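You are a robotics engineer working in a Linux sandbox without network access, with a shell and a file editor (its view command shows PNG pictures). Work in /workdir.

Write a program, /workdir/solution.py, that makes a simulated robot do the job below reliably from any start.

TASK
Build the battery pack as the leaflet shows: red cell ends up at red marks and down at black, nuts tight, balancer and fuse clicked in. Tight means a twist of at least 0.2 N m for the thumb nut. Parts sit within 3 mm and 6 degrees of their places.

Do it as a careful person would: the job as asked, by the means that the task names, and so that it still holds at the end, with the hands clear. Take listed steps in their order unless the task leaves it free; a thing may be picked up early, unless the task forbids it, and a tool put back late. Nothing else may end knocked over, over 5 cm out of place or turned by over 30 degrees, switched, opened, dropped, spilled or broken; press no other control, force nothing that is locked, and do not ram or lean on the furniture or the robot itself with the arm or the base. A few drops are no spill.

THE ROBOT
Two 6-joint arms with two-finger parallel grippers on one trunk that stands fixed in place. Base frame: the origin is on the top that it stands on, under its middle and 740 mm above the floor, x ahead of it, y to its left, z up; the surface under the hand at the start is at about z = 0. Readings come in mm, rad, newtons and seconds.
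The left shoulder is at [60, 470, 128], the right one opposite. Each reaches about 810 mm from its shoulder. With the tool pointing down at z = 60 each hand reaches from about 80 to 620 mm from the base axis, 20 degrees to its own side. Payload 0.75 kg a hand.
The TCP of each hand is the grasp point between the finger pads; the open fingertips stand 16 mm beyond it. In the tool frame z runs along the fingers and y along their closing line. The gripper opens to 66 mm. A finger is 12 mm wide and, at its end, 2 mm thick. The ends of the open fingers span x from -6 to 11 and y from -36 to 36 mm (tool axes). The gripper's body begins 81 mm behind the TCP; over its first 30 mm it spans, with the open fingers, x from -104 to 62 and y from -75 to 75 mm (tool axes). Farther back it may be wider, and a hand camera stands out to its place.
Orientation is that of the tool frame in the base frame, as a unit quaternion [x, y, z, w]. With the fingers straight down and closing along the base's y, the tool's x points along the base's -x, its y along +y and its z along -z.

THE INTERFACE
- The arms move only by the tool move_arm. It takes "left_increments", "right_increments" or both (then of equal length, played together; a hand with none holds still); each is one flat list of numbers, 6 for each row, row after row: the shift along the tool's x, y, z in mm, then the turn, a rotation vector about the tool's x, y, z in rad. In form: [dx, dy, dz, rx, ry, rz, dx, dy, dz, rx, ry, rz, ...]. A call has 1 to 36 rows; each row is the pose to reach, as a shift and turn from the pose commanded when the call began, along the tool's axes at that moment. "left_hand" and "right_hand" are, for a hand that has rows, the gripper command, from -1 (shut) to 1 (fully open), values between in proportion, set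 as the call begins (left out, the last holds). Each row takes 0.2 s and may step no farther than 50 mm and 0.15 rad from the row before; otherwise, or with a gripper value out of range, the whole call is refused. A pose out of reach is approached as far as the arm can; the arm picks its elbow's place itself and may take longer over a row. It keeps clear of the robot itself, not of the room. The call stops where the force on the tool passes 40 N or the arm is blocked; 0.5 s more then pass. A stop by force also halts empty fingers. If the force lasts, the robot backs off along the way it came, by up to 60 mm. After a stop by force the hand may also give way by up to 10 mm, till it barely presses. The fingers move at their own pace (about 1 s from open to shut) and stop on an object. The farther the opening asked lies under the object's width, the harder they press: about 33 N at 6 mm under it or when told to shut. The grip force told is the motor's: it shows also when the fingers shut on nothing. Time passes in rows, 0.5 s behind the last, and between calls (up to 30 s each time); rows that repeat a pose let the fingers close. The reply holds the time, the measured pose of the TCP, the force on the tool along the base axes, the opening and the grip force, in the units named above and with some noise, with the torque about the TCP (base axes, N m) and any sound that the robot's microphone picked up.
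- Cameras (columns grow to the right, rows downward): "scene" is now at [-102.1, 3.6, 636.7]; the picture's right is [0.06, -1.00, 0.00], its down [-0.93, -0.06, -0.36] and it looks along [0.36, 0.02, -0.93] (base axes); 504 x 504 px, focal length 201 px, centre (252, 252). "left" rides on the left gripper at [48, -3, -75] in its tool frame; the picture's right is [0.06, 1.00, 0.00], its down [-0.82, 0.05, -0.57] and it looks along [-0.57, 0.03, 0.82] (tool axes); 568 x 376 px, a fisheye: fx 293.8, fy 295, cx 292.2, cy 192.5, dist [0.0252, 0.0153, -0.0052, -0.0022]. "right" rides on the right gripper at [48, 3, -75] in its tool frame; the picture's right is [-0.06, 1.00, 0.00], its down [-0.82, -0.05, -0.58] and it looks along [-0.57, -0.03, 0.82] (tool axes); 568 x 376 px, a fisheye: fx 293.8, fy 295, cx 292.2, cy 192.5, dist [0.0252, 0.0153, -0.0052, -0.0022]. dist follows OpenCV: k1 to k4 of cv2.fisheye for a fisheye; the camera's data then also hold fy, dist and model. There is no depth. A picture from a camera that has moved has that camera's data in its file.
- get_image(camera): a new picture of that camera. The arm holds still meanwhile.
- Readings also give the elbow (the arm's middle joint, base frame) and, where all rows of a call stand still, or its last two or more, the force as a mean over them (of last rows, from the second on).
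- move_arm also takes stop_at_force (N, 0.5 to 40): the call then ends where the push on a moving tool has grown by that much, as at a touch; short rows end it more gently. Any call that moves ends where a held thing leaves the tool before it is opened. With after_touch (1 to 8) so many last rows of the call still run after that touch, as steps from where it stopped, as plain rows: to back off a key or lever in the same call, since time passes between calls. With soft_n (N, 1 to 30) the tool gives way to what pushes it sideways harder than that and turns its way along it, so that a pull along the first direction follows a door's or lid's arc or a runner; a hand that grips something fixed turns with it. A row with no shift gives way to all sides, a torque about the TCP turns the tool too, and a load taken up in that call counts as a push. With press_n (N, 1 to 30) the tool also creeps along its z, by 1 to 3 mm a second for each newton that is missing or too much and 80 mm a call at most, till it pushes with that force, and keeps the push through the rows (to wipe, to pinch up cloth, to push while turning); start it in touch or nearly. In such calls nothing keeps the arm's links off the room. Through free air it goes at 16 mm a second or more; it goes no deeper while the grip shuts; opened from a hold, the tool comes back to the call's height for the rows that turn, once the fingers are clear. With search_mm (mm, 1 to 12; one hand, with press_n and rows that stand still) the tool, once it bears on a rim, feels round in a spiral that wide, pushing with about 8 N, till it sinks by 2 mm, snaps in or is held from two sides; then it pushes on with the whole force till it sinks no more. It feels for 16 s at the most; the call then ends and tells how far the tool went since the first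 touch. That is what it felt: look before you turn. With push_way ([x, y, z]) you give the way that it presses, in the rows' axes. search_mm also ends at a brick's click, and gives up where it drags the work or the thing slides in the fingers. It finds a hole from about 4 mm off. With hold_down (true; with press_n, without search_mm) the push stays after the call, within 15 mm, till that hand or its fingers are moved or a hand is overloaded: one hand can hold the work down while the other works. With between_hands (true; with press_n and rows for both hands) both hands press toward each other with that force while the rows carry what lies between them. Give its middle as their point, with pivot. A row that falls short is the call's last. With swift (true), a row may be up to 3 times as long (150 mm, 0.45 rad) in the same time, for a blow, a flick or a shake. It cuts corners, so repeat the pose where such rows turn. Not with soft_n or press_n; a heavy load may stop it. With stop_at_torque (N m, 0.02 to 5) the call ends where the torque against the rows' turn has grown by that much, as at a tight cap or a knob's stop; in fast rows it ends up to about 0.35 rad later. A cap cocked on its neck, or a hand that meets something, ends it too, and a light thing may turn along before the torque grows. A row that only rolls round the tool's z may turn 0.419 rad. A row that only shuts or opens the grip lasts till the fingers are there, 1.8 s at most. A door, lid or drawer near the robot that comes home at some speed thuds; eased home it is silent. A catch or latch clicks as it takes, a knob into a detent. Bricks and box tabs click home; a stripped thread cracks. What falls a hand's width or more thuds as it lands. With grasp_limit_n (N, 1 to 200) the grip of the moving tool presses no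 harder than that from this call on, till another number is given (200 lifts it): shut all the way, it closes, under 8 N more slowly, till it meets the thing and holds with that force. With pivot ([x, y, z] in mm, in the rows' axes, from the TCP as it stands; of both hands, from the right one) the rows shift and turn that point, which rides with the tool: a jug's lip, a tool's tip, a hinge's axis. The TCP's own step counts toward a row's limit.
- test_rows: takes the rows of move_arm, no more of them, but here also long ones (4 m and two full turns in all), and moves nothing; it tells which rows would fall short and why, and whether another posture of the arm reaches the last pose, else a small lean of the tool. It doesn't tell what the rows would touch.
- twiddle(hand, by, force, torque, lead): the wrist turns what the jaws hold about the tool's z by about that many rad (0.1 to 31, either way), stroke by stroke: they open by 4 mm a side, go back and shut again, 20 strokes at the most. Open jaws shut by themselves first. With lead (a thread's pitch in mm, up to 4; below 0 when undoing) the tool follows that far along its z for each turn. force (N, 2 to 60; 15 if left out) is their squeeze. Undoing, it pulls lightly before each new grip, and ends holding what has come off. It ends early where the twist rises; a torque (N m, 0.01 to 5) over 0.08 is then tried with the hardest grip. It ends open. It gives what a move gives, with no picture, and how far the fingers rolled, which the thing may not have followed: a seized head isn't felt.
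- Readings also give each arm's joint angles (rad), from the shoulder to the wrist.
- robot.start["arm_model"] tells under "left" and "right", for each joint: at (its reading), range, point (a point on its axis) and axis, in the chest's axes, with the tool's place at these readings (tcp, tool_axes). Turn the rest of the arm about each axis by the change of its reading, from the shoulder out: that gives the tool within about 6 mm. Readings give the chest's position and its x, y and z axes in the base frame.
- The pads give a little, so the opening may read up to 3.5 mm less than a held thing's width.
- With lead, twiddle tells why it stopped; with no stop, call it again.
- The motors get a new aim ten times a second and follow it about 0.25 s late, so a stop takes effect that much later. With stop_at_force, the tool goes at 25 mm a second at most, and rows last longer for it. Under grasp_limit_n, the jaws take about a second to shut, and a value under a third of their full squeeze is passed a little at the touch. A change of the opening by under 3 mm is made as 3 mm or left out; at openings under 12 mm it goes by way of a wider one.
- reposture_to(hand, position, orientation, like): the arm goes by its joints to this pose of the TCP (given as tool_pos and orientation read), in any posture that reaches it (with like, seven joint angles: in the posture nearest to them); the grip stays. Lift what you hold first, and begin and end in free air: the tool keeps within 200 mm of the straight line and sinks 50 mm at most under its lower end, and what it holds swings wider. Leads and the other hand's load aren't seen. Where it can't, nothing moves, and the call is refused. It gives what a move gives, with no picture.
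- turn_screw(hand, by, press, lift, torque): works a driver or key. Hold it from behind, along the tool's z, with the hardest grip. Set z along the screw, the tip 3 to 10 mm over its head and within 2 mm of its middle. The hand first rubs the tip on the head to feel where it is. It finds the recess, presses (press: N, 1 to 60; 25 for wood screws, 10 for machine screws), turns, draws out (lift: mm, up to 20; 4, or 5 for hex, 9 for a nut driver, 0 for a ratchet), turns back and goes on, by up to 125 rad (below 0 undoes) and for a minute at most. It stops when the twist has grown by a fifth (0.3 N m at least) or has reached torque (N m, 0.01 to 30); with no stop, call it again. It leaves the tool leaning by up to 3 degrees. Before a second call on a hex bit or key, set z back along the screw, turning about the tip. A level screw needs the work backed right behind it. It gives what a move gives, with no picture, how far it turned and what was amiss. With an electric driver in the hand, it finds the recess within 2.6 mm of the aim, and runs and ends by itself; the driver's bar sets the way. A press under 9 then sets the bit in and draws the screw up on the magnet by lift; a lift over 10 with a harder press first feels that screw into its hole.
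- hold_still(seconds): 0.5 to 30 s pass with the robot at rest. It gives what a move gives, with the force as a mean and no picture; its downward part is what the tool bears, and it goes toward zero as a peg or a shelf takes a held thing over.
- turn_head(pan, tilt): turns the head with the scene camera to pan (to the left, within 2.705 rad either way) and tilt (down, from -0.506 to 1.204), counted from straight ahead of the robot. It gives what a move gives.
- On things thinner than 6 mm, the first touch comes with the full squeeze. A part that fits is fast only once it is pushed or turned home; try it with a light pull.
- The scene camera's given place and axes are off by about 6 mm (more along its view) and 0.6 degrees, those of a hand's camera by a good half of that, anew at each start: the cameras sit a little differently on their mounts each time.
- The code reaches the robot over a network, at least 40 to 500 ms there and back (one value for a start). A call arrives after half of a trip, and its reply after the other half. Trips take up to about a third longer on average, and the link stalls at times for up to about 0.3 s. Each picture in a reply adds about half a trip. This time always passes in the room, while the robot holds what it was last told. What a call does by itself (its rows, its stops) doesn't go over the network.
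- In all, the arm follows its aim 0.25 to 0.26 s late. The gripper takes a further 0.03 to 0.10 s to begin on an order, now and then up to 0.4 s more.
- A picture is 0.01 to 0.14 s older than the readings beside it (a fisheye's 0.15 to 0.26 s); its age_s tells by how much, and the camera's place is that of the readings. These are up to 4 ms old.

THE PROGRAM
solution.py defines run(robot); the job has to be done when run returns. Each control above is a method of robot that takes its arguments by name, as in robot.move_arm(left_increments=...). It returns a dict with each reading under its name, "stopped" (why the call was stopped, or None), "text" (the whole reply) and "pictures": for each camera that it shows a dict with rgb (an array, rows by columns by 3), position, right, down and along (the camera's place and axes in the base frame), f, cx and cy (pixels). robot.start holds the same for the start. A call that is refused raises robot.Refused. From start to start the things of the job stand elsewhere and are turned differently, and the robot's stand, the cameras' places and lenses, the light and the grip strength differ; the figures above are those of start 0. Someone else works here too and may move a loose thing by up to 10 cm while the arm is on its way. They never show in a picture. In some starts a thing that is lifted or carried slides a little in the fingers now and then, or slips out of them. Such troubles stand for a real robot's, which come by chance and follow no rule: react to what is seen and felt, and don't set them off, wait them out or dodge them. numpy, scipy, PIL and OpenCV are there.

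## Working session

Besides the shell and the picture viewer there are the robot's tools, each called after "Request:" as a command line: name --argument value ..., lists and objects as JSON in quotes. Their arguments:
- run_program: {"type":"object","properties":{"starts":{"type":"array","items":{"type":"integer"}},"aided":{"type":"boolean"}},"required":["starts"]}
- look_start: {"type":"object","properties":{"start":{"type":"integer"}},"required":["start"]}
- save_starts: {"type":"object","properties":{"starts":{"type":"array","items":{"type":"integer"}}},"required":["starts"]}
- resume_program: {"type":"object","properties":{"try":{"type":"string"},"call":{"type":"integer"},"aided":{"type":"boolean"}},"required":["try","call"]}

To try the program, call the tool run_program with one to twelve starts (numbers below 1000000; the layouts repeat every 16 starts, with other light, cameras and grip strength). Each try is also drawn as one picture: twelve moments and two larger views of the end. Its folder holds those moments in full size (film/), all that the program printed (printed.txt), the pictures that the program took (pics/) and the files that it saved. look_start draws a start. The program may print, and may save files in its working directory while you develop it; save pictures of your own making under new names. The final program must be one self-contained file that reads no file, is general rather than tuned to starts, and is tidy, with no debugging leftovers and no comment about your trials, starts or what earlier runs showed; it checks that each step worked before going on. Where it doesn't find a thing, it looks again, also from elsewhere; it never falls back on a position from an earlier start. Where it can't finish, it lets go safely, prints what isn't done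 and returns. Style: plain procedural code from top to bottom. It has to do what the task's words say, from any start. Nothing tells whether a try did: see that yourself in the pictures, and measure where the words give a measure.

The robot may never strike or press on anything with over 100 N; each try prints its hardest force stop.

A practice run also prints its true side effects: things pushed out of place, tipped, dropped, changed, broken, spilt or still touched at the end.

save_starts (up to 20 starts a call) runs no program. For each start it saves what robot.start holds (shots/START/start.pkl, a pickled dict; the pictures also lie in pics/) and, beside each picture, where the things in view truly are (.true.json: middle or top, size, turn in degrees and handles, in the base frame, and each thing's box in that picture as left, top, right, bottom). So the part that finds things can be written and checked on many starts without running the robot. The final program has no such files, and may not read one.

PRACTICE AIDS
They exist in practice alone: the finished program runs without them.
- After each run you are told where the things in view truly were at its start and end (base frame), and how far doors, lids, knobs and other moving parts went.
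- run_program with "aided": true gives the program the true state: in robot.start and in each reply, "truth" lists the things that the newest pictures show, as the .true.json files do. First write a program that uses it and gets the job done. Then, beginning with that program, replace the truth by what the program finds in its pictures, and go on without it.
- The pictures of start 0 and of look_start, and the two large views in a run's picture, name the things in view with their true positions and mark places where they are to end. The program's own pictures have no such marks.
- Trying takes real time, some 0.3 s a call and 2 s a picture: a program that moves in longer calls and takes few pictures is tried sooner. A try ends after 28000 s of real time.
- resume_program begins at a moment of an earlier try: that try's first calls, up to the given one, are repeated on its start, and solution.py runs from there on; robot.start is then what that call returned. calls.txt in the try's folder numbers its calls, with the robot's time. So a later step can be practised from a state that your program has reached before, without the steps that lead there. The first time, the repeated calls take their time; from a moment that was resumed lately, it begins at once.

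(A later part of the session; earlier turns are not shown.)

Request:
run_program --starts '[16,17,18,19,20,21,22,23,24,25,26,27]' --aided true

```text
start 16: the program ran to its end; ended at 19 s after 2 calls; force stops 0; side effects: none; picture: runs/024_start16/film.png
truly, at the start (base frame, mm): pack base middle [205.0, 45.0, 58.0], turned -88.0 degrees; round cell middle [270.0, 328.0, 40.0], turned -113.0 degrees; round cell middle [238.0, 397.0, 40.0], turned -63.0 degrees; round cell middle [198.0, 301.0, 40.0], turned -13.0 degrees; round cell middle [250.0, 280.0, 40.0], turned 37.0 degrees; round cell middle [218.0, 349.0, 40.0], turned 87.0 degrees; round cell middle [290.0, 376.0, 40.0], turned 137.0 degrees; cell frame middle [45.0, 190.0, 12.0], turned -73.0 degrees; clamp bar middle [41.0, -235.0, 5.0], turned -83.0 degrees; cell link middle [148.0, -177.0, 15.0], turned -93.0 degrees; cell link middle [149.0, -249.0, 15.0], turned -89.0 degrees; cell link middle [149.0, -321.0, 15.0], turned -85.0 degrees; thumb nut middle [239.0, -293.0, 15.0], turned -90.0 degrees; thumb nut middle [204.0, -338.0, 15.0], turned -90.0 degrees; balancer module middle [228.0, -173.0, 30.0], turned -90.0 degrees; fuse middle [229.0, -236.0, 26.0], turned -90.0 degrees
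truly, at the end (base frame, mm): pack base middle [205.0, 45.0, 58.0], turned -88.0 degrees; round cell middle [270.0, 328.0, 40.0], turned -113.0 degrees; round cell middle [238.0, 397.0, 40.0], turned -63.0 degrees; round cell middle [198.0, 301.0, 40.0], turned -13.0 degrees; round cell middle [250.0, 280.0, 40.0], turned 37.0 degrees; round cell middle [218.0, 349.0, 40.0], turned 87.0 degrees; round cell middle [290.0, 376.0, 40.0], turned 137.0 degrees; cell frame middle [45.0, 190.0, 12.0], turned -73.0 degrees; clamp bar middle [41.0, -235.0, 5.0], turned -83.0 degrees; cell link middle [148.0, -177.0, 15.0], turned -93.0 degrees; cell link middle [149.0, -249.0, 15.0], turned -89.0 degrees; cell link middle [149.0, -321.0, 15.0], turned -85.0 degrees; thumb nut middle [239.0, -293.0, 15.0], turned -90.0 degrees; thumb nut middle [204.0, -338.0, 15.0], turned -90.0 degrees; balancer module middle [228.0, -173.0, 30.0], turned -90.0 degrees; fuse middle [229.0, -236.0, 26.0], turned -90.0 degrees
ey
    view = view_of("parts tray")
  File "solution.py", line 1134, in view_of
    view = view_from_above(place(name)[:3, 3], 320, wrap(yaw_of(place(name)), np.pi))
  File "solution.py", line 1099, in view_from_above
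    return take_view(hand)
  File "solution.py", line 518, in take_view
    note(S.robot.get_image(camera=source))
    ~~~~^^^^^^^^^^^^^^^^^^^^^^^^^^^^^^^^^^
  File "solution.py", line 765, in note
    T = pose(reply[hand + "_tool_pos"], Rotation.from_quat(reply[hand + "_orientation"]).as_rotvec())
             ~~~~~^^^^^^^^^^^^^^^^^^^^
KeyError: 'left_tool_pos'
                                                                                                                                                                                                                                                                                                                                                                                                                                                                                                                                                                                                                                                                                                                                                                                                                                                                                                                                                                                                                                                                                                                                                                                                                                                                                                                                                                                                                                                                                                                                                                                                                                                                                                                                                                                                                                                                                                                                                                            
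real 85 calls 2

start 17: the program ran to its end; ended at 26 s after 2 calls; force stops 0; side effects: none; picture: runs/024_start17/film.png
truly, at the start (base frame, mm): pack base middle [224.0, 102.0, 58.0], turned -113.0 degrees; round cell middle [292.0, 348.0, 40.0], turned -103.0 degrees; round cell middle [249.0, 411.0, 40.0], turned -53.0 degrees; round cell middle [226.0, 309.0, 40.0], turned -3.0 degrees; round cell middle [280.0, 297.0, 40.0], turned 47.0 degrees; round cell middle [238.0, 360.0, 40.0], turned 97.0 degrees; round cell middle [304.0, 398.0, 40.0], turned 147.0 degrees; cell frame middle [89.0, 233.0, 12.0], turned -91.0 degrees; clamp bar middle [0.0, -180.0, 5.0], turned -72.0 degrees; cell link middle [148.0, -162.0, 15.0], turned -75.0 degrees; cell link middle [171.0, -231.0, 15.0], turned -71.0 degrees; cell link middle [193.0, -299.0, 15.0], turned -67.0 degrees; thumb nut middle [270.0, -245.0, 15.0], turned -72.0 degrees; thumb nut middle [251.0, -299.0, 15.0], turned -72.0 degrees; balancer module middle [223.0, -135.0, 30.0], turned -72.0 degrees; fuse middle [243.0, -194.0, 26.0], turned -72.0 degrees
truly, at the end (base frame, mm): pack base middle [224.0, 102.0, 58.0], turned -113.0 degrees; round cell middle [292.0, 348.0, 40.0], turned -103.0 degrees; round cell middle [249.0, 411.0, 40.0], turned -53.0 degrees; round cell middle [226.0, 309.0, 40.0], turned -3.0 degrees; round cell middle [280.0, 297.0, 40.0], turned 47.0 degrees; round cell middle [238.0, 360.0, 40.0], turned 97.0 degrees; round cell middle [304.0, 398.0, 40.0], turned 147.0 degrees; cell frame middle [89.0, 233.0, 12.0], turned -91.0 degrees; clamp bar middle [0.0, -180.0, 5.0], turned -72.0 degrees; cell link middle [148.0, -162.0, 15.0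], turned -75.0 degrees; cell link middle [171.0, -231.0, 15.0], turned -71.0 degrees; cell link middle [193.0, -299.0, 15.0], turned -67.0 degrees; thumb nut middle [270.0, -245.0, 15.0], turned -72.0 degrees; thumb nut middle [251.0, -299.0, 15.0], turned -72.0 degrees; balancer module middle [223.0, -135.0, 30.0], turned -72.0 degrees; fuse middle [243.0, -194.0, 26.0], turned -72.0 degrees
y
    view = view_of("parts tray")
  File "solution.py", line 1134, in view_of
    view = view_from_above(place(name)[:3, 3], 320, wrap(yaw_of(place(name)), np.pi))
  File "solution.py", line 1099, in view_from_above
    return take_view(hand)
  File "solution.py", line 518, in take_view
    note(S.robot.get_image(camera=source))
    ~~~~^^^^^^^^^^^^^^^^^^^^^^^^^^^^^^^^^^
  File "solution.py", line 765, in note
    T = pose(reply[hand + "_tool_pos"], Rotation.from_quat(reply[hand + "_orientation"]).as_rotvec())
             ~~~~~^^^^^^^^^^^^^^^^^^^^
KeyError: 'left_tool_pos'
                                                                                                                                                                                                                                                                                                                                                                                                                                                                                                                                                                                                                                                                                                                                                                                                                                                                                                                                                                                                                                                                                                                                                                                                                                                                                                                                                                                                                                                                             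                                                                                                                                                                                                                                                                                                                                                                                                                                                                                               
real 115 calls 2

start 18: the program ran to its end; ended at 21 s after 2 calls; force stops 0; side effects: none; picture: runs/024_start18/film.png
truly, at the start (base frame, mm): pack base middle [206.0, 56.0, 58.0], turned -89.0 degrees; round cell middle [229.0, 305.0, 40.0], turned -84.0 degrees; round cell middle [169.0, 351.0, 40.0], turned -34.0 degrees; round cell middle [179.0, 248.0, 40.0], turned 16.0 degrees; round cell middle [235.0, 253.0, 40.0], turned 66.0 degrees; round cell middle [174.0, 300.0, 40.0], turned 116.0 degrees; round cell middle [224.0, 357.0, 40.0], turned 166.0 degrees; cell frame middle [21.0, 209.0, 12.0], turned -119.0 degrees; clamp bar middle [32.0, -236.0, 5.0], turned -91.0 degrees; cell link middle [196.0, -173.0, 15.0], turned -106.0 degrees; cell link middle [180.0, -243.0, 15.0], turned -102.0 degrees; cell link middle [163.0, -313.0, 15.0], turned -98.0 degrees; thumb nut middle [257.0, -308.0, 15.0], turned -103.0 degrees; thumb nut middle [212.0, -344.0, 15.0], turned -103.0 degrees; balancer module middle [275.0, -189.0, 30.0], turned -103.0 degrees; fuse middle [260.0, -250.0, 26.0], turned -103.0 degrees
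truly, at the end (base frame, mm): pack base middle [206.0, 56.0, 58.0], turned -89.0 degrees; round cell middle [229.0, 305.0, 40.0], turned -84.0 degrees; round cell middle [169.0, 351.0, 40.0], turned -34.0 degrees; round cell middle [179.0, 248.0, 40.0], turned 16.0 degrees; round cell middle [235.0, 253.0, 40.0], turned 66.0 degrees; round cell middle [174.0, 300.0, 40.0], turned 116.0 degrees; round cell middle [224.0, 357.0, 40.0], turned 166.0 degrees; cell frame middle [21.0, 209.0, 12.0], turned -119.0 degrees; clamp bar middle [32.0, -236.0, 5.0], turned -91.0 degrees; cell link middle [196.0, -173.0, 15.0], turned -106.0 degrees; cell link middle [180.0, -243.0, 15.0], turned -102.0 degrees; cell link middle [163.0, -313.0, 15.0], turned -98.0 degrees; thumb nut middle [257.0, -308.0, 15.0], turned -103.0 degrees; thumb nut middle [212.0, -344.0, 15.0], turned -103.0 degrees; balancer module middle [275.0, -189.0, 30.0], turned -103.0 degrees; fuse middle [260.0, -250.0, 26.0], turned -103.0 degrees
ey
    view = view_of("parts tray")
  File "solution.py", line 1134, in view_of
    view = view_from_above(place(name)[:3, 3], 320, wrap(yaw_of(place(name)), np.pi))
  File "solution.py", line 1099, in view_from_above
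    return take_view(hand)
  File "solution.py", line 518, in take_view
    note(S.robot.get_image(camera=source))
    ~~~~^^^^^^^^^^^^^^^^^^^^^^^^^^^^^^^^^^
  File "solution.py", line 765, in note
    T = pose(reply[hand + "_tool_pos"], Rotation.from_quat(reply[hand + "_orientation"]).as_rotvec())
             ~~~~~^^^^^^^^^^^^^^^^^^^^
KeyError: 'left_tool_pos'
                                                                                                                                                                                                                                                                                                                                                                                                                                                                                                                                                                                                                                                                                                                                                                                                                                                                                                                                                                                                                                                                                                                                                                                                                                                                                                                                                                                                                                                                                                                                                                                                                                                                                                                                                                                                                                                                                                                                                                            
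real 84 calls 2

start 19: the program ran to its end; ended at 21 s after 2 calls; force stops 0; side effects: none; picture: runs/024_start19/film.png
truly, at the start (base frame, mm): pack base middle [170.0, 107.0, 58.0], turned -95.0 degrees; round cell middle [254.0, 369.0, 40.0], turned -96.0 degrees; round cell middle [204.0, 426.0, 40.0], turned -46.0 degrees; round cell middle [194.0, 322.0, 40.0], turned 4.0 degrees; round cell middle [249.0, 317.0, 40.0], turned 54.0 degrees; round cell middle [199.0, 374.0, 40.0], turned 104.0 degrees; round cell middle [259.0, 421.0, 40.0], turned 154.0 degrees; cell frame middle [50.0, 226.0, 12.0], turned -94.0 degrees; clamp bar middle [26.0, -198.0, 5.0], turned -123.0 degrees; cell link middle [178.0, -188.0, 15.0], turned -74.0 degrees; cell link middle [201.0, -256.0, 15.0], turned -70.0 degrees; cell link middle [225.0, -324.0, 15.0], turned -66.0 degrees; thumb nut middle [301.0, -269.0, 15.0], turned -71.0 degrees; thumb nut middle [283.0, -323.0, 15.0], turned -71.0 degrees; balancer module middle [252.0, -159.0, 30.0], turned -71.0 degrees; fuse middle [273.0, -219.0, 26.0], turned -71.0 degrees
truly, at the end (base frame, mm): pack base middle [170.0, 107.0, 58.0], turned -95.0 degrees; round cell middle [254.0, 369.0, 40.0], turned -96.0 degrees; round cell middle [204.0, 426.0, 40.0], turned -46.0 degrees; round cell middle [194.0, 322.0, 40.0], turned 4.0 degrees; round cell middle [249.0, 317.0, 40.0], turned 54.0 degrees; round cell middle [199.0, 374.0, 40.0], turned 104.0 degrees; round cell middle [259.0, 421.0, 40.0], turned 154.0 degrees; cell frame middle [50.0, 226.0, 12.0], turned -94.0 degrees; clamp bar middle [26.0, -198.0, 5.0], turned -123.0 degrees; cell link middle [178.0, -188.0, 15.0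], turned -74.0 degrees; cell link middle [201.0, -256.0, 15.0], turned -70.0 degrees; cell link middle [225.0, -324.0, 15.0], turned -66.0 degrees; thumb nut middle [301.0, -269.0, 15.0], turned -71.0 degrees; thumb nut middle [283.0, -323.0, 15.0], turned -71.0 degrees; balancer module middle [252.0, -159.0, 30.0], turned -71.0 degrees; fuse middle [273.0, -219.0, 26.0], turned -71.0 degrees
y
    view = view_of("parts tray")
  File "solution.py", line 1134, in view_of
    view = view_from_above(place(name)[:3, 3], 320, wrap(yaw_of(place(name)), np.pi))
  File "solution.py", line 1099, in view_from_above
    return take_view(hand)
  File "solution.py", line 518, in take_view
    note(S.robot.get_image(camera=source))
    ~~~~^^^^^^^^^^^^^^^^^^^^^^^^^^^^^^^^^^
  File "solution.py", line 765, in note
    T = pose(reply[hand + "_tool_pos"], Rotation.from_quat(reply[hand + "_orientation"]).as_rotvec())
             ~~~~~^^^^^^^^^^^^^^^^^^^^
KeyError: 'left_tool_pos'
                                                                                                                                                                                                                                                                                                                                                                                                                                                                                                                                                                                                                                                                                                                                                                                                                                                                                                                                                                                                                                                                                                                                                                                                                                                                                                                                                                                                                                                                             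                                                                                                                                                                                                                                                                                                                                                                                                                                                                                               
real 101 calls 2

start 20: the program ran to its end; ended at 20 s after 2 calls; force stops 0; side effects: none; picture: runs/024_start20/film.png
truly, at the start (base frame, mm): pack base middle [174.0, 16.0, 58.0], turned -98.0 degrees; round cell middle [210.0, 306.0, 40.0], turned -83.0 degrees; round cell middle [148.0, 351.0, 40.0], turned -33.0 degrees; round cell middle [160.0, 248.0, 40.0], turned 17.0 degrees; round cell middle [216.0, 254.0, 40.0], turned 67.0 degrees; round cell middle [154.0, 300.0, 40.0], turned 117.0 degrees; round cell middle [204.0, 358.0, 40.0], turned 167.0 degrees; cell frame middle [51.0, 210.0, 12.0], turned -98.0 degrees; clamp bar middle [-4.0, -233.0, 5.0], turned -101.0 degrees; cell link middle [123.0, -214.0, 15.0], turned -72.0 degrees; cell link middle [149.0, -282.0, 15.0], turned -68.0 degrees; cell link middle [174.0, -349.0, 15.0], turned -64.0 degrees; thumb nut middle [249.0, -292.0, 15.0], turned -69.0 degrees; thumb nut middle [232.0, -346.0, 15.0], turned -69.0 degrees; balancer module middle [197.0, -183.0, 30.0], turned -69.0 degrees; fuse middle [219.0, -242.0, 26.0], turned -69.0 degrees
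truly, at the end (base frame, mm): pack base middle [174.0, 16.0, 58.0], turned -98.0 degrees; round cell middle [210.0, 306.0, 40.0], turned -83.0 degrees; round cell middle [148.0, 351.0, 40.0], turned -33.0 degrees; round cell middle [160.0, 248.0, 40.0], turned 17.0 degrees; round cell middle [216.0, 254.0, 40.0], turned 67.0 degrees; round cell middle [154.0, 300.0, 40.0], turned 117.0 degrees; round cell middle [204.0, 358.0, 40.0], turned 167.0 degrees; cell frame middle [51.0, 210.0, 12.0], turned -98.0 degrees; clamp bar middle [-4.0, -233.0, 5.0], turned -101.0 degrees; cell link middle [123.0, -214.0, 15.0], turned -72.0 degrees; cell link middle [149.0, -282.0, 15.0], turned -68.0 degrees; cell link middle [174.0, -349.0, 15.0], turned -64.0 degrees; thumb nut middle [249.0, -292.0, 15.0], turned -69.0 degrees; thumb nut middle [232.0, -346.0, 15.0], turned -69.0 degrees; balancer module middle [197.0, -183.0, 30.0], turned -69.0 degrees; fuse middle [219.0, -242.0, 26.0], turned -69.0 degrees
ey
    view = view_of("parts tray")
  File "solution.py", line 1134, in view_of
    view = view_from_above(place(name)[:3, 3], 320, wrap(yaw_of(place(name)), np.pi))
  File "solution.py", line 1099, in view_from_above
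    return take_view(hand)
  File "solution.py", line 518, in take_view
    note(S.robot.get_image(camera=source))
    ~~~~^^^^^^^^^^^^^^^^^^^^^^^^^^^^^^^^^^
  File "solution.py", line 765, in note
    T = pose(reply[hand + "_tool_pos"], Rotation.from_quat(reply[hand + "_orientation"]).as_rotvec())
             ~~~~~^^^^^^^^^^^^^^^^^^^^
KeyError: 'left_tool_pos'
                                                                                                                                                                                                                                                                                                                                                                                                                                                                                                                                                                                                                                                                                                                                                                                                                                                                                                                                                                                                                                                                                                                                                                                                                                                                                                                                                                                                                                                                                                                                                                                                                                                                                                                                                                                                                                                                                                                                                                            
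real 96 calls 2

start 21: the program ran to its end; ended at 21 s after 2 calls; force stops 0; side effects: none; picture: runs/024_start21/film.png
truly, at the start (base frame, mm): pack base middle [202.0, 16.0, 58.0], turned -83.0 degrees; round cell middle [189.0, 283.0, 40.0], turned -98.0 degrees; round cell middle [141.0, 342.0, 40.0], turned -48.0 degrees; round cell middle [127.0, 239.0, 40.0], turned 2.0 degrees; round cell middle [182.0, 231.0, 40.0], turned 52.0 degrees; round cell middle [134.0, 291.0, 40.0], turned 102.0 degrees; round cell middle [197.0, 334.0, 40.0], turned 152.0 degrees; cell frame middle [39.0, 184.0, 12.0], turned -75.0 degrees; clamp bar middle [23.0, -212.0, 5.0], turned -117.0 degrees; cell link middle [214.0, -193.0, 15.0], turned -88.0 degrees; cell link middle [221.0, -264.0, 15.0], turned -84.0 degrees; cell link middle [227.0, -336.0, 15.0], turned -80.0 degrees; thumb nut middle [315.0, -300.0, 15.0], turned -85.0 degrees; thumb nut middle [284.0, -349.0, 15.0], turned -85.0 degrees; balancer module middle [293.0, -182.0, 30.0], turned -85.0 degrees; fuse middle [299.0, -245.0, 26.0], turned -85.0 degrees
truly, at the end (base frame, mm): pack base middle [202.0, 16.0, 58.0], turned -83.0 degrees; round cell middle [189.0, 283.0, 40.0], turned -98.0 degrees; round cell middle [141.0, 342.0, 40.0], turned -48.0 degrees; round cell middle [127.0, 239.0, 40.0], turned 2.0 degrees; round cell middle [182.0, 231.0, 40.0], turned 52.0 degrees; round cell middle [134.0, 291.0, 40.0], turned 102.0 degrees; round cell middle [197.0, 334.0, 40.0], turned 152.0 degrees; cell frame middle [39.0, 184.0, 12.0], turned -75.0 degrees; clamp bar middle [23.0, -212.0, 5.0], turned -117.0 degrees; cell link middle [214.0, -193.0, 15.0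], turned -88.0 degrees; cell link middle [221.0, -264.0, 15.0], turned -84.0 degrees; cell link middle [227.0, -336.0, 15.0], turned -80.0 degrees; thumb nut middle [315.0, -300.0, 15.0], turned -85.0 degrees; thumb nut middle [284.0, -349.0, 15.0], turned -85.0 degrees; balancer module middle [293.0, -182.0, 30.0], turned -85.0 degrees; fuse middle [299.0, -245.0, 26.0], turned -85.0 degrees
y
    view = view_of("parts tray")
  File "solution.py", line 1134, in view_of
    view = view_from_above(place(name)[:3, 3], 320, wrap(yaw_of(place(name)), np.pi))
  File "solution.py", line 1099, in view_from_above
    return take_view(hand)
  File "solution.py", line 518, in take_view
    note(S.robot.get_image(camera=source))
    ~~~~^^^^^^^^^^^^^^^^^^^^^^^^^^^^^^^^^^
  File "solution.py", line 765, in note
    T = pose(reply[hand + "_tool_pos"], Rotation.from_quat(reply[hand + "_orientation"]).as_rotvec())
             ~~~~~^^^^^^^^^^^^^^^^^^^^
KeyError: 'left_tool_pos'
                                                                                                                                                                                                                                                                                                                                                                                                                                                                                                                                                                                                                                                                                                                                                                                                                                                                                                                                                                                                                                                                                                                                                                                                                                                                                                                                                                                                                                                                             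                                                                                                                                                                                                                                                                                                                                                                                                                                                                                               
real 110 calls 2

start 22: the program ran to its end; ended at 23 s after 2 calls; force stops 0; side effects: none; picture: runs/024_start22/film.png
truly, at the start (base frame, mm): pack base middle [203.0, 95.0, 58.0], turned -93.0 degrees; round cell middle [250.0, 348.0, 40.0], turned -102.0 degrees; round cell middle [207.0, 411.0, 40.0], turned -52.0 degrees; round cell middle [184.0, 309.0, 40.0], turned -2.0 degrees; round cell middle [239.0, 297.0, 40.0], turned 48.0 degrees; round cell middle [195.0, 360.0, 40.0], turned 98.0 degrees; round cell middle [261.0, 399.0, 40.0], turned 148.0 degrees; cell frame middle [-13.0, 224.0, 12.0], turned -96.0 degrees; clamp bar middle [64.0, -237.0, 5.0], turned -85.0 degrees; cell link middle [151.0, -152.0, 15.0], turned -84.0 degrees; cell link middle [162.0, -223.0, 15.0], turned -80.0 degrees; cell link middle [173.0, -294.0, 15.0], turned -76.0 degrees; thumb nut middle [258.0, -254.0, 15.0], turned -81.0 degrees; thumb nut middle [230.0, -304.0, 15.0], turned -81.0 degrees; balancer module middle [229.0, -137.0, 30.0], turned -81.0 degrees; fuse middle [239.0, -199.0, 26.0], turned -81.0 degrees
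truly, at the end (base frame, mm): pack base middle [203.0, 95.0, 58.0], turned -93.0 degrees; round cell middle [250.0, 348.0, 40.0], turned -102.0 degrees; round cell middle [207.0, 411.0, 40.0], turned -52.0 degrees; round cell middle [184.0, 309.0, 40.0], turned -2.0 degrees; round cell middle [239.0, 297.0, 40.0], turned 48.0 degrees; round cell middle [195.0, 360.0, 40.0], turned 98.0 degrees; round cell middle [261.0, 399.0, 40.0], turned 148.0 degrees; cell frame middle [-13.0, 224.0, 12.0], turned -96.0 degrees; clamp bar middle [64.0, -237.0, 5.0], turned -85.0 degrees; cell link middle [151.0, -152.0, 15.0], turned -84.0 degrees; cell link middle [162.0, -223.0, 15.0], turned -80.0 degrees; cell link middle [173.0, -294.0, 15.0], turned -76.0 degrees; thumb nut middle [258.0, -254.0, 15.0], turned -81.0 degrees; thumb nut middle [230.0, -304.0, 15.0], turned -81.0 degrees; balancer module middle [229.0, -137.0, 30.0], turned -81.0 degrees; fuse middle [239.0, -199.0, 26.0], turned -81.0 degrees
y
    view = view_of("parts tray")
  File "solution.py", line 1134, in view_of
    view = view_from_above(place(name)[:3, 3], 320, wrap(yaw_of(place(name)), np.pi))
  File "solution.py", line 1099, in view_from_above
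    return take_view(hand)
  File "solution.py", line 518, in take_view
    note(S.robot.get_image(camera=source))
    ~~~~^^^^^^^^^^^^^^^^^^^^^^^^^^^^^^^^^^
  File "solution.py", line 765, in note
    T = pose(reply[hand + "_tool_pos"], Rotation.from_quat(reply[hand + "_orientation"]).as_rotvec())
             ~~~~~^^^^^^^^^^^^^^^^^^^^
KeyError: 'left_tool_pos'
                                                                                                                                                                                                                                                                                                                                                                                                                                                                                                                                                                                                                                                                                                                                                                                                                                                                                                                                                                                                                                                                                                                                                                                                                                                                                                                                                                                                                                                                                                                                                                                                                                                                                                                                                                                                                                                                                                                                                                            
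real 114 calls 2

start 23: the program ran to its end; ended at 21 s after 2 calls; force stops 0; side effects: none; picture: runs/024_start23/film.png
truly, at the start (base frame, mm): pack base middle [209.0, 47.0, 58.0], turned -76.0 degrees; round cell middle [259.0, 353.0, 40.0], turned -56.0 degrees; round cell middle [183.0, 364.0, 40.0], turned -6.0 degrees; round cell middle [242.0, 278.0, 40.0], turned 44.0 degrees; round cell middle [288.0, 310.0, 40.0], turned 94.0 degrees; round cell middle [213.0, 321.0, 40.0], turned 144.0 degrees; round cell middle [230.0, 396.0, 40.0], turned -166.0 degrees; cell frame middle [19.0, 198.0, 12.0], turned -83.0 degrees; clamp bar middle [23.0, -211.0, 5.0], turned -80.0 degrees; cell link middle [165.0, -171.0, 15.0], turned -101.0 degrees; cell link middle [155.0, -242.0, 15.0], turned -97.0 degrees; cell link middle [146.0, -314.0, 15.0], turned -93.0 degrees; thumb nut middle [238.0, -299.0, 15.0], turned -98.0 degrees; thumb nut middle [198.0, -339.0, 15.0], turned -98.0 degrees; balancer module middle [245.0, -179.0, 30.0], turned -98.0 degrees; fuse middle [236.0, -241.0, 26.0], turned -98.0 degrees
truly, at the end (base frame, mm): pack base middle [209.0, 47.0, 58.0], turned -76.0 degrees; round cell middle [259.0, 353.0, 40.0], turned -56.0 degrees; round cell middle [183.0, 364.0, 40.0], turned -6.0 degrees; round cell middle [242.0, 278.0, 40.0], turned 44.0 degrees; round cell middle [288.0, 310.0, 40.0], turned 94.0 degrees; round cell middle [213.0, 321.0, 40.0], turned 144.0 degrees; round cell middle [230.0, 396.0, 40.0], turned -166.0 degrees; cell frame middle [19.0, 198.0, 12.0], turned -83.0 degrees; clamp bar middle [23.0, -211.0, 5.0], turned -80.0 degrees; cell link middle [165.0, -171.0, 15.0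], turned -101.0 degrees; cell link middle [155.0, -242.0, 15.0], turned -97.0 degrees; cell link middle [146.0, -314.0, 15.0], turned -93.0 degrees; thumb nut middle [238.0, -299.0, 15.0], turned -98.0 degrees; thumb nut middle [198.0, -339.0, 15.0], turned -98.0 degrees; balancer module middle [245.0, -179.0, 30.0], turned -98.0 degrees; fuse middle [236.0, -241.0, 26.0], turned -98.0 degrees
y
    view = view_of("parts tray")
  File "solution.py", line 1134, in view_of
    view = view_from_above(place(name)[:3, 3], 320, wrap(yaw_of(place(name)), np.pi))
  File "solution.py", line 1099, in view_from_above
    return take_view(hand)
  File "solution.py", line 518, in take_view
    note(S.robot.get_image(camera=source))
    ~~~~^^^^^^^^^^^^^^^^^^^^^^^^^^^^^^^^^^
  File "solution.py", line 765, in note
    T = pose(reply[hand + "_tool_pos"], Rotation.from_quat(reply[hand + "_orientation"]).as_rotvec())
             ~~~~~^^^^^^^^^^^^^^^^^^^^
KeyError: 'left_tool_pos'
                                                                                                                                                                                                                                                                                                                                                                                                                                                                                                                                                                                                                                                                                                                                                                                                                                                                                                                                                                                                                                                                                                                                                                                                                                                                                                                                                                                                                                                                            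                                                                                                                                                                                                                                                                                                                                                                                                                                                                                                
real 105 calls 2

start 24: the program ran to its end; ended at 23 s after 2 calls; force stops 0; side effects: none; picture: runs/024_start24/film.png
truly, at the start (base frame, mm): pack base middle [222.0, -15.0, 58.0], turned -87.0 degrees; round cell middle [198.0, 251.0, 40.0], turned -105.0 degrees; round cell middle [157.0, 315.0, 40.0], turned -55.0 degrees; round cell middle [130.0, 215.0, 40.0], turned -5.0 degrees; round cell middle [184.0, 201.0, 40.0], turned 45.0 degrees; round cell middle [143.0, 265.0, 40.0], turned 95.0 degrees; round cell middle [211.0, 301.0, 40.0], turned 145.0 degrees; cell frame middle [9.0, 228.0, 12.0], turned -69.0 degrees; clamp bar middle [-15.0, -217.0, 5.0], turned -101.0 degrees; cell link middle [199.0, -237.0, 15.0], turned -89.0 degrees; cell link middle [204.0, -308.0, 15.0], turned -85.0 degrees; cell link middle [208.0, -380.0, 15.0], turned -81.0 degrees; thumb nut middle [296.0, -348.0, 15.0], turned -86.0 degrees; thumb nut middle [264.0, -395.0, 15.0], turned -86.0 degrees; balancer module middle [279.0, -228.0, 30.0], turned -86.0 degrees; fuse middle [283.0, -291.0, 26.0], turned -86.0 degrees
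truly, at the end (base frame, mm): pack base middle [222.0, -15.0, 58.0], turned -87.0 degrees; round cell middle [198.0, 251.0, 40.0], turned -105.0 degrees; round cell middle [157.0, 315.0, 40.0], turned -55.0 degrees; round cell middle [130.0, 215.0, 40.0], turned -5.0 degrees; round cell middle [184.0, 201.0, 40.0], turned 45.0 degrees; round cell middle [143.0, 265.0, 40.0], turned 95.0 degrees; round cell middle [211.0, 301.0, 40.0], turned 145.0 degrees; cell frame middle [9.0, 228.0, 12.0], turned -69.0 degrees; clamp bar middle [-15.0, -217.0, 5.0], turned -101.0 degrees; cell link middle [199.0, -237.0, 15.0], turned -89.0 degrees; cell link middle [204.0, -308.0, 15.0], turned -85.0 degrees; cell link middle [208.0, -380.0, 15.0], turned -81.0 degrees; thumb nut middle [296.0, -348.0, 15.0], turned -86.0 degrees; thumb nut middle [264.0, -395.0, 15.0], turned -86.0 degrees; balancer module middle [279.0, -228.0, 30.0], turned -86.0 degrees; fuse middle [283.0, -291.0, 26.0], turned -86.0 degrees
y
    view = view_of("parts tray")
  File "solution.py", line 1134, in view_of
    view = view_from_above(place(name)[:3, 3], 320, wrap(yaw_of(place(name)), np.pi))
  File "solution.py", line 1099, in view_from_above
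    return take_view(hand)
  File "solution.py", line 518, in take_view
    note(S.robot.get_image(camera=source))
    ~~~~^^^^^^^^^^^^^^^^^^^^^^^^^^^^^^^^^^
  File "solution.py", line 765, in note
    T = pose(reply[hand + "_tool_pos"], Rotation.from_quat(reply[hand + "_orientation"]).as_rotvec())
             ~~~~~^^^^^^^^^^^^^^^^^^^^
KeyError: 'left_tool_pos'
                                                                                                                                                                                                                                                                                                                                                                                                                                                                                                                                                                                                                                                                                                                                                                                                                                                                                                                                                                                                                                                                                                                                                                                                                                                                                                                                                                                                                                                                                                                                                                                                                                                                                                                                                                                                                                                                                                                                                                            
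real 103 calls 2

start 25: the program ran to its end; ended at 25 s after 2 calls; force stops 0; side effects: none; picture: runs/024_start25/film.png
truly, at the start (base frame, mm): pack base middle [215.0, 12.0, 58.0], turned -92.0 degrees; round cell middle [210.0, 268.0, 40.0], turned -103.0 degrees; round cell middle [168.0, 331.0, 40.0], turned -53.0 degrees; round cell middle [143.0, 230.0, 40.0], turned -3.0 degrees; round cell middle [198.0, 217.0, 40.0], turned 47.0 degrees; round cell middle [155.0, 281.0, 40.0], turned 97.0 degrees; round cell middle [222.0, 318.0, 40.0], turned 147.0 degrees; cell frame middle [11.0, 175.0, 12.0], turned -63.0 degrees; clamp bar middle [3.0, -238.0, 5.0], turned -77.0 degrees; cell link middle [153.0, -254.0, 15.0], turned -64.0 degrees; cell link middle [188.0, -317.0, 15.0], turned -60.0 degrees; cell link middle [222.0, -380.0, 15.0], turned -56.0 degrees; thumb nut middle [288.0, -313.0, 15.0], turned -61.0 degrees; thumb nut middle [279.0, -369.0, 15.0], turned -61.0 degrees; balancer module middle [222.0, -212.0, 30.0], turned -61.0 degrees; fuse middle [252.0, -267.0, 26.0], turned -61.0 degrees
truly, at the end (base frame, mm): pack base middle [215.0, 12.0, 58.0], turned -92.0 degrees; round cell middle [210.0, 268.0, 40.0], turned -103.0 degrees; round cell middle [168.0, 331.0, 40.0], turned -53.0 degrees; round cell middle [143.0, 230.0, 40.0], turned -3.0 degrees; round cell middle [198.0, 217.0, 40.0], turned 47.0 degrees; round cell middle [155.0, 281.0, 40.0], turned 97.0 degrees; round cell middle [222.0, 318.0, 40.0], turned 147.0 degrees; cell frame middle [11.0, 175.0, 12.0], turned -63.0 degrees; clamp bar middle [3.0, -238.0, 5.0], turned -77.0 degrees; cell link middle [153.0, -254.0, 15.0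], turned -64.0 degrees; cell link middle [188.0, -317.0, 15.0], turned -60.0 degrees; cell link middle [222.0, -380.0, 15.0], turned -56.0 degrees; thumb nut middle [288.0, -313.0, 15.0], turned -61.0 degrees; thumb nut middle [279.0, -369.0, 15.0], turned -61.0 degrees; balancer module middle [222.0, -212.0, 30.0], turned -61.0 degrees; fuse middle [252.0, -267.0, 26.0], turned -61.0 degrees
y
    view = view_of("parts tray")
  File "solution.py", line 1134, in view_of
    view = view_from_above(place(name)[:3, 3], 320, wrap(yaw_of(place(name)), np.pi))
  File "solution.py", line 1099, in view_from_above
    return take_view(hand)
  File "solution.py", line 518, in take_view
    note(S.robot.get_image(camera=source))
    ~~~~^^^^^^^^^^^^^^^^^^^^^^^^^^^^^^^^^^
  File "solution.py", line 765, in note
    T = pose(reply[hand + "_tool_pos"], Rotation.from_quat(reply[hand + "_orientation"]).as_rotvec())
             ~~~~~^^^^^^^^^^^^^^^^^^^^
KeyError: 'left_tool_pos'
                                                                                                                                                                                                                                                                                                                                                                                                                                                                                                                                                                                                                                                                                                                                                                                                                                                                                                                                                                                                                                                                                                                                                                                                                                                                                                                                                                                                                                                                             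                                                                                                                                                                                                                                                                                                                                                                                                                                                                                               
real 110 calls 2

start 26: the program ran to its end; ended at 22 s after 2 calls; force stops 0; side effects: none; picture: runs/024_start26/film.png
truly, at the start (base frame, mm): pack base middle [214.0, 51.0, 58.0], turned -90.0 degrees; round cell middle [273.0, 301.0, 40.0], turned -104.0 degrees; round cell middle [231.0, 365.0, 40.0], turned -54.0 degrees; round cell middle [206.0, 264.0, 40.0], turned -4.0 degrees; round cell middle [260.0, 251.0, 40.0], turned 46.0 degrees; round cell middle [218.0, 315.0, 40.0], turned 96.0 degrees; round cell middle [285.0, 352.0, 40.0], turned 146.0 degrees; cell frame middle [76.0, 195.0, 12.0], turned -111.0 degrees; clamp bar middle [60.0, -182.0, 5.0], turned -68.0 degrees; cell link middle [214.0, -146.0, 15.0], turned -102.0 degrees; cell link middle [203.0, -217.0, 15.0], turned -98.0 degrees; cell link middle [192.0, -288.0, 15.0], turned -94.0 degrees; thumb nut middle [285.0, -276.0, 15.0], turned -99.0 degrees; thumb nut middle [243.0, -315.0, 15.0], turned -99.0 degrees; balancer module middle [294.0, -156.0, 30.0], turned -99.0 degrees; fuse middle [284.0, -218.0, 26.0], turned -99.0 degrees
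truly, at the end (base frame, mm): pack base middle [214.0, 51.0, 58.0], turned -90.0 degrees; round cell middle [273.0, 301.0, 40.0], turned -104.0 degrees; round cell middle [231.0, 365.0, 40.0], turned -54.0 degrees; round cell middle [206.0, 264.0, 40.0], turned -4.0 degrees; round cell middle [260.0, 251.0, 40.0], turned 46.0 degrees; round cell middle [218.0, 315.0, 40.0], turned 96.0 degrees; round cell middle [285.0, 352.0, 40.0], turned 146.0 degrees; cell frame middle [76.0, 195.0, 12.0], turned -111.0 degrees; clamp bar middle [60.0, -182.0, 5.0], turned -68.0 degrees; cell link middle [214.0, -146.0, 15.0], turned -102.0 degrees; cell link middle [203.0, -217.0, 15.0], turned -98.0 degrees; cell link middle [192.0, -288.0, 15.0], turned -94.0 degrees; thumb nut middle [285.0, -276.0, 15.0], turned -99.0 degrees; thumb nut middle [243.0, -315.0, 15.0], turned -99.0 degrees; balancer module middle [294.0, -156.0, 30.0], turned -99.0 degrees; fuse middle [284.0, -218.0, 26.0], turned -99.0 degrees
ey
    view = view_of("parts tray")
  File "solution.py", line 1134, in view_of
    view = view_from_above(place(name)[:3, 3], 320, wrap(yaw_of(place(name)), np.pi))
  File "solution.py", line 1099, in view_from_above
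    return take_view(hand)
  File "solution.py", line 518, in take_view
    note(S.robot.get_image(camera=source))
    ~~~~^^^^^^^^^^^^^^^^^^^^^^^^^^^^^^^^^^
  File "solution.py", line 765, in note
    T = pose(reply[hand + "_tool_pos"], Rotation.from_quat(reply[hand + "_orientation"]).as_rotvec())
             ~~~~~^^^^^^^^^^^^^^^^^^^^
KeyError: 'left_tool_pos'
                                                                                                                                                                                                                                                                                                                                                                                                                                                                                                                                                                                                                                                                                                                                                                                                                                                                                                                                                                                                                                                                                                                                                                                                                                                                                                                                                                                                                                                                                                                                                                                                                                                                                                                                                                                                                                                                                                                                                                            
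real 98 calls 2

start 27: the program ran to its end; ended at 22 s after 2 calls; force stops 0; side effects: none; picture: runs/024_start27/film.png
truly, at the start (base frame, mm): pack base middle [178.0, 1.0, 58.0], turned -94.0 degrees; round cell middle [310.0, 255.0, 40.0], turned -90.0 degrees; round cell middle [254.0, 307.0, 40.0], turned -40.0 degrees; round cell middle [254.0, 203.0, 40.0], turned 10.0 degrees; round cell middle [310.0, 203.0, 40.0], turned 60.0 degrees; round cell middle [254.0, 255.0, 40.0], turned 110.0 degrees; round cell middle [310.0, 307.0, 40.0], turned 160.0 degrees; cell frame middle [122.0, 284.0, 12.0], turned -106.0 degrees; clamp bar middle [-3.0, -183.0, 5.0], turned -80.0 degrees; cell link middle [183.0, -257.0, 15.0], turned -78.0 degrees; cell link middle [201.0, -326.0, 15.0], turned -74.0 degrees; cell link middle [220.0, -396.0, 15.0], turned -70.0 degrees; thumb nut middle [300.0, -346.0, 15.0], turned -75.0 degrees; thumb nut middle [278.0, -399.0, 15.0], turned -75.0 degrees; balancer module middle [259.0, -233.0, 30.0], turned -75.0 degrees; fuse middle [276.0, -294.0, 26.0], turned -75.0 degrees
truly, at the end (base frame, mm): pack base middle [178.0, 1.0, 58.0], turned -94.0 degrees; round cell middle [310.0, 255.0, 40.0], turned -90.0 degrees; round cell middle [254.0, 307.0, 40.0], turned -40.0 degrees; round cell middle [254.0, 203.0, 40.0], turned 10.0 degrees; round cell middle [310.0, 203.0, 40.0], turned 60.0 degrees; round cell middle [254.0, 255.0, 40.0], turned 110.0 degrees; round cell middle [310.0, 307.0, 40.0], turned 160.0 degrees; cell frame middle [122.0, 284.0, 12.0], turned -106.0 degrees; clamp bar middle [-3.0, -183.0, 5.0], turned -80.0 degrees; cell link middle [183.0, -257.0, 15.0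], turned -78.0 degrees; cell link middle [201.0, -326.0, 15.0], turned -74.0 degrees; cell link middle [220.0, -396.0, 15.0], turned -70.0 degrees; thumb nut middle [300.0, -346.0, 15.0], turned -75.0 degrees; thumb nut middle [278.0, -399.0, 15.0], turned -75.0 degrees; balancer module middle [259.0, -233.0, 30.0], turned -75.0 degrees; fuse middle [276.0, -294.0, 26.0], turned -75.0 degrees
y
    view = view_of("parts tray")
  File "solution.py", line 1134, in view_of
    view = view_from_above(place(name)[:3, 3], 320, wrap(yaw_of(place(name)), np.pi))
  File "solution.py", line 1099, in view_from_above
    return take_view(hand)
  File "solution.py", line 518, in take_view
    note(S.robot.get_image(camera=source))
    ~~~~^^^^^^^^^^^^^^^^^^^^^^^^^^^^^^^^^^
  File "solution.py", line 765, in note
    T = pose(reply[hand + "_tool_pos"], Rotation.from_quat(reply[hand + "_orientation"]).as_rotvec())
             ~~~~~^^^^^^^^^^^^^^^^^^^^
KeyError: 'left_tool_pos'
                                                                                                                                                                                                                                                                                                                                                                                                                                                                                                                                                                                                                                                                                                                                                                                                                                                                                                                                                                                                                                                                                                                                                                                                                                                                                                                                                                                                                                                                             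                                                                                                                                                                                                                                                                                                                                                                                                                                                                                               
real 120 calls 2
```

```bash
cd /workdir; wc -l src/*.py; grep -n "def take_view" -A14 src/c_belief.py; cat hooks.py; cat dev1.py; cat build.py
```

```text
  289 src/a_geometry.py
   88 src/b_parts.py
  341 src/c_belief.py
  190 src/d_motion.py
  158 src/e_plan.py
  618 src/f_job.py
 1684 total
140:def take_view(source):
141-    note(S.robot.get_image(camera=source))
142-    check_loads()
143-    return make_view(source, S.reply["pictures"][source])
144-
145-
146-def scenery(names=None):
147-    return [(form_of(name), place(name)) for name in names or known()]
148-
149-
150-def patch(view, name, shown, count=300):
151-    """Points on and round a thing (in its own frame), and the tints that the camera should see there."""
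152-    form, eye = form_of(name), place(view["camera"])[:3, 3]
153-    margin = np.clip(0.2 * min((form["high"] - form["low"])[:2]), 4, 10)
154-    edges = np.vstack([apply(T, member["edges"][:, :3]) for member, T in scenery(family(name))])
# ---- development hooks
import pickle,time,os,sys,traceback,glob
np.set_printoptions(precision=1,suppress=True,linewidth=200)
DEV=SimpleNamespace(calls=0,views=[],log=[],t0=time.time(),truth=None,quiet=False)
def snapshot(): return {k:(dict(v) if isinstance(v,dict) else v.copy() if isinstance(v,np.ndarray) else v) for k,v in vars(S).items() if k not in('robot','reply')}
def mark(tag):
    pickle.dump((DEV.calls,snapshot()),open(f'mark_{tag}.pkl','wb')); print(f'== mark {tag} call {DEV.calls} t={S.reply.get("time_s")} real={time.time()-DEV.t0:.0f}')
def restore(path,robot):
    DEV.calls,st=pickle.load(open(path,'rb')); vars(S).update(st); S.robot=robot; note(robot.start)
def resume(robot):
    """restores the newest mark whose readings match this start; returns its tag"""
    for path in sorted(glob.glob('/workdir/runs/*/mark_*.pkl'),key=os.path.getmtime,reverse=True):
        st=pickle.load(open(path,'rb'))[1]
        if 'read' in st: continue
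        S.arm=st['arm']
        if all(np.linalg.norm(forward(h,st['joints'][h])[0][:3,3]-robot.start[h+'_tool_pos'])<2.5 for h in HANDS):
            print('resumed',path); restore(path,robot); return path.split('mark_')[1][:-4]
    raise RuntimeError('no mark '+str([robot.start[h+'_tool_pos'] for h in HANDS])+str(len(glob.glob('/workdir/runs/*/mark_*.pkl'))))
def six(d): return np.r_[d[:3],d[3:]/DEG]
class Spy:
    def __init__(s,r): s.r=r; s.start=r.start; s.Refused=r.Refused
    def __getattr__(s,n):
        f=getattr(s.r,n)
        def g(**k):
            out=f(**k); DEV.calls+=1
            if out.get('truth'): DEV.truth=out['truth']
            if n!='get_image':
                h='left' if 'left_increments' in k or k.get('hand')=='left' else 'right'
                opts={a:b for a,b in k.items() if not a.endswith('increments')}
                extra=[l for l in out['text'].split('\n') if not l.startswith(('left','right','time','chest','head'))]
                DEV.log.append((DEV.calls,n,k,{a:b for a,b in out.items() if a!='pictures'}))
                print(f"   [{DEV.calls}] {n[:4]} {h[0]} r{len(k.get(h+'_increments',[]))//6} {opts or ''} t={out['time_s']} p={out[h+'_tool_pos']} F={out[h+'_contact_force']} gap={out[h+'_finger_gap']} {out['stopped'] or ''} {' '.join(extra)[:300]}")
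            return out
        return g
_make_view=make_view
def make_view(source,picture):
    v=_make_view(source,picture); v['n']=DEV.calls
    os.makedirs('views',exist_ok=True); v['file']=f'views/{DEV.calls:04d}{source[0]}.pkl'
    pickle.dump((source,picture,snapshot(),DEV.truth),open(v['file'],'wb'))
    return v
_see=see;_fit=fit
def fit(view,name,search=True):
    r=_fit(view,name,search); DEV.share=r[0]; return r
def see(view,name,*a,**k):
    if not view.get('said'): view['said']=1; h=view['camera'][:-7]; h in HANDS and print(f"   <{view['n']}> {h} offsets",S.pose[h]/DEG)
    before=relative(view['camera'],name); t=time.time(); r=_see(view,name,*a,**k)
    d=apart(np.eye(4),inverse(before)@relative(view['camera'],name))
    if r is not None: print(f"   <{view['n']}> {name}: {DEV.share:.2f} {'' if r else 'NOT SEEN'} step {six(d)} ({time.time()-t:.1f}s)")
    else: print(f"   <{view['n']}> {name}: out of sight")
    pickle.dump((dict(S.pose),dict(S.carrier)),open(view['file']+'.after','wb'))
    return r
def guarded(body):
    def run(robot):
        try: body(Spy(robot))
        except Exception: traceback.print_exc(file=sys.stdout)
        finally:
            pickle.dump(DEV.log,open('calls.pkl','wb')); print(' '*1900); print('real',round(time.time()-DEV.t0),'calls',DEV.calls)
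    return run
def tell(kinds):
    out=[]
    for t in DEV.truth or []:
        if t.get('name') in kinds: out.append(f"{t['name'].split()[-1]} {t['centre']} {t['foot_top_z']} {t['yaw']} {t['tilt']}")
    if out: print('  TRUE','; '.join(out).replace('.0',''))
_do_step=do_step
def do_step(kind,seat):
    DEV.step=getattr(DEV,'step',-1)+1
    print('---',DEV.step,kind); _do_step(kind,seat); mark(DEV.step)
    if kind in('nut','tight nuts','balancer','fuse'): tell(('thumb nut','pack base','clamp bar','balancer module','fuse'))
_turn_nut=turn_nut
def turn_nut(hand,nut,angle,pace,twist):
    if pace<0.1: tell(('thumb nut','pack base'))
    r=_turn_nut(hand,nut,angle,pace,twist)
    print(f"TURN {nut} lim {twist:.2f} stop {r} twist {S.reply[hand+'_wrist_torque'][2]-np.mean(S.friction[hand] or [0]):.2f} count {S.pose[nut][2,3]:.2f}"); return r
_seen_height=seen_height
def seen_height(view,nut):
    h=_seen_height(view,nut); print(f'HEIGHT {h} {S.pose[nut][2,3]:.1f}'); return h
_find=find
def find(view,name,*a,**k):
    t=time.time(); r=_find(view,name,*a,**k); print(f"   <{view['n']}> FIND {name} {r} {place(name)[:3,3]} ({time.time()-t:.1f}s)"); return r
_run=run
def body(robot):
    if robot.start['time_s']==0: return _run(robot)
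    global begin,survey,STEPS
    DEV.step=int(resume(robot)); begin=lambda r:None; survey=lambda:None; STEPS=STEPS[DEV.step+1:]
    _run(robot)
run=guarded(body)
import sys,glob
parts=sorted(glob.glob('/workdir/src/[a-y]_*.py'))
text=''.join(open(p).read() for p in parts)
for extra in sys.argv[1:]: text+='\n\n'+open(extra).read()
open('/workdir/solution.py','w').write(text)
```

```bash
cd /workdir; for f in /tmp/q1.txt /tmp/q2.txt /tmp/q3.txt /tmp/q4.txt /tmp/q5.txt /tmp/m1.txt; do echo "== $f"; grep -vE '^   (\[|<)' $f | tail -25 | cut -c1-200; done; cat mq.sh; ps aux | grep mock | head
```

```text
== /tmp/q1.txt
--- 0 cell
EVENT drop:cell:-110:-20:0:5 [ 59.8 277.9  10.4]
Setback: the cell 1 slipped out
== /tmp/q2.txt
== /tmp/q3.txt
== /tmp/q4.txt
== /tmp/q5.txt
== /tmp/m1.txt
TURN nut 2 lim 0.36 stop False twist 0.00 count 109.34
TURN nut 2 lim 0.36 stop False twist 0.00 count 109.29
TURN nut 2 lim 0.36 stop False twist 0.00 count 109.23
TURN nut 2 lim 0.36 stop False twist 0.00 count 109.18
TURN nut 2 lim 0.36 stop False twist 0.00 count 109.12
TURN nut 2 lim 0.36 stop False twist 0.00 count 109.07
TURN nut 2 lim 0.36 stop False twist 0.00 count 109.01
HEIGHT 110.75 109.0
TURN nut 2 lim 0.36 stop False twist 0.00 count 109.00
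TURN nut 2 lim 0.36 stop False twist 0.00 count 109.00
TURN nut 2 lim 0.36 stop False twist 0.00 count 109.00
TURN nut 2 lim 0.36 stop False twist 0.02 count 109.00
TURN nut 2 lim 0.36 stop False twist 0.11 count 109.00
HEIGHT 110.25 109.0
TURN nut 2 lim 0.34 stop False twist 0.20 count 109.00
HEIGHT 110.25 109.0
TURN nut 2 lim 0.33 stop False twist 0.29 count 109.00
HEIGHT 110.25 109.0
TURN nut 2 lim 0.32 stop True twist 0.33 count 109.00
HEIGHT 110.25 109.0
TURN nut 2 lim 0.30 stop True twist 0.34 count 109.00
== mark 13 call 491 t=869.0 real=560
--- 14 balancer
== mark 14 call 513 t=911.2 real=582
--- 15 fuse
export OMP_NUM_THREADS=1
LAST=1 nice -n 19 python3 -u mock.py 3 0 drop:cell:-110:-20:0:5 > /tmp/q1.txt 2>&1
LAST=10 nice -n 19 python3 -u mock.py 4 7 drop:link:20:10:8:25 drop:link:-120:40:0:47 move:parts_tray:60:-70:0:230 > /tmp/q2.txt 2>&1
nice -n 19 python3 -u mock.py 5 14 drop:balancer:-30:10:8:45 drop:fuse:-20:-30:8:50 > /tmp/q3.txt 2>&1
LAST=8 nice -n 19 python3 -u mock.py 6 6 move:frame:-40:70:0:0 move:base:30:-60:0:40 > /tmp/q4.txt 2>&1
LAST=12 nice -n 19 python3 -u mock.py 7 11 drop:nut:10:20:8:1 > /tmp/q5.txt 2>&1
agent     6079  0.0  0.0   4320  2660 ?        S    12:53   0:00 grep mockgrep: /tmp/q2.txt: No such file or directory
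grep: /tmp/q3.txt: No such file or directory
grep: /tmp/q4.txt: No such file or directory
grep: /tmp/q5.txt: No such file or directory
```

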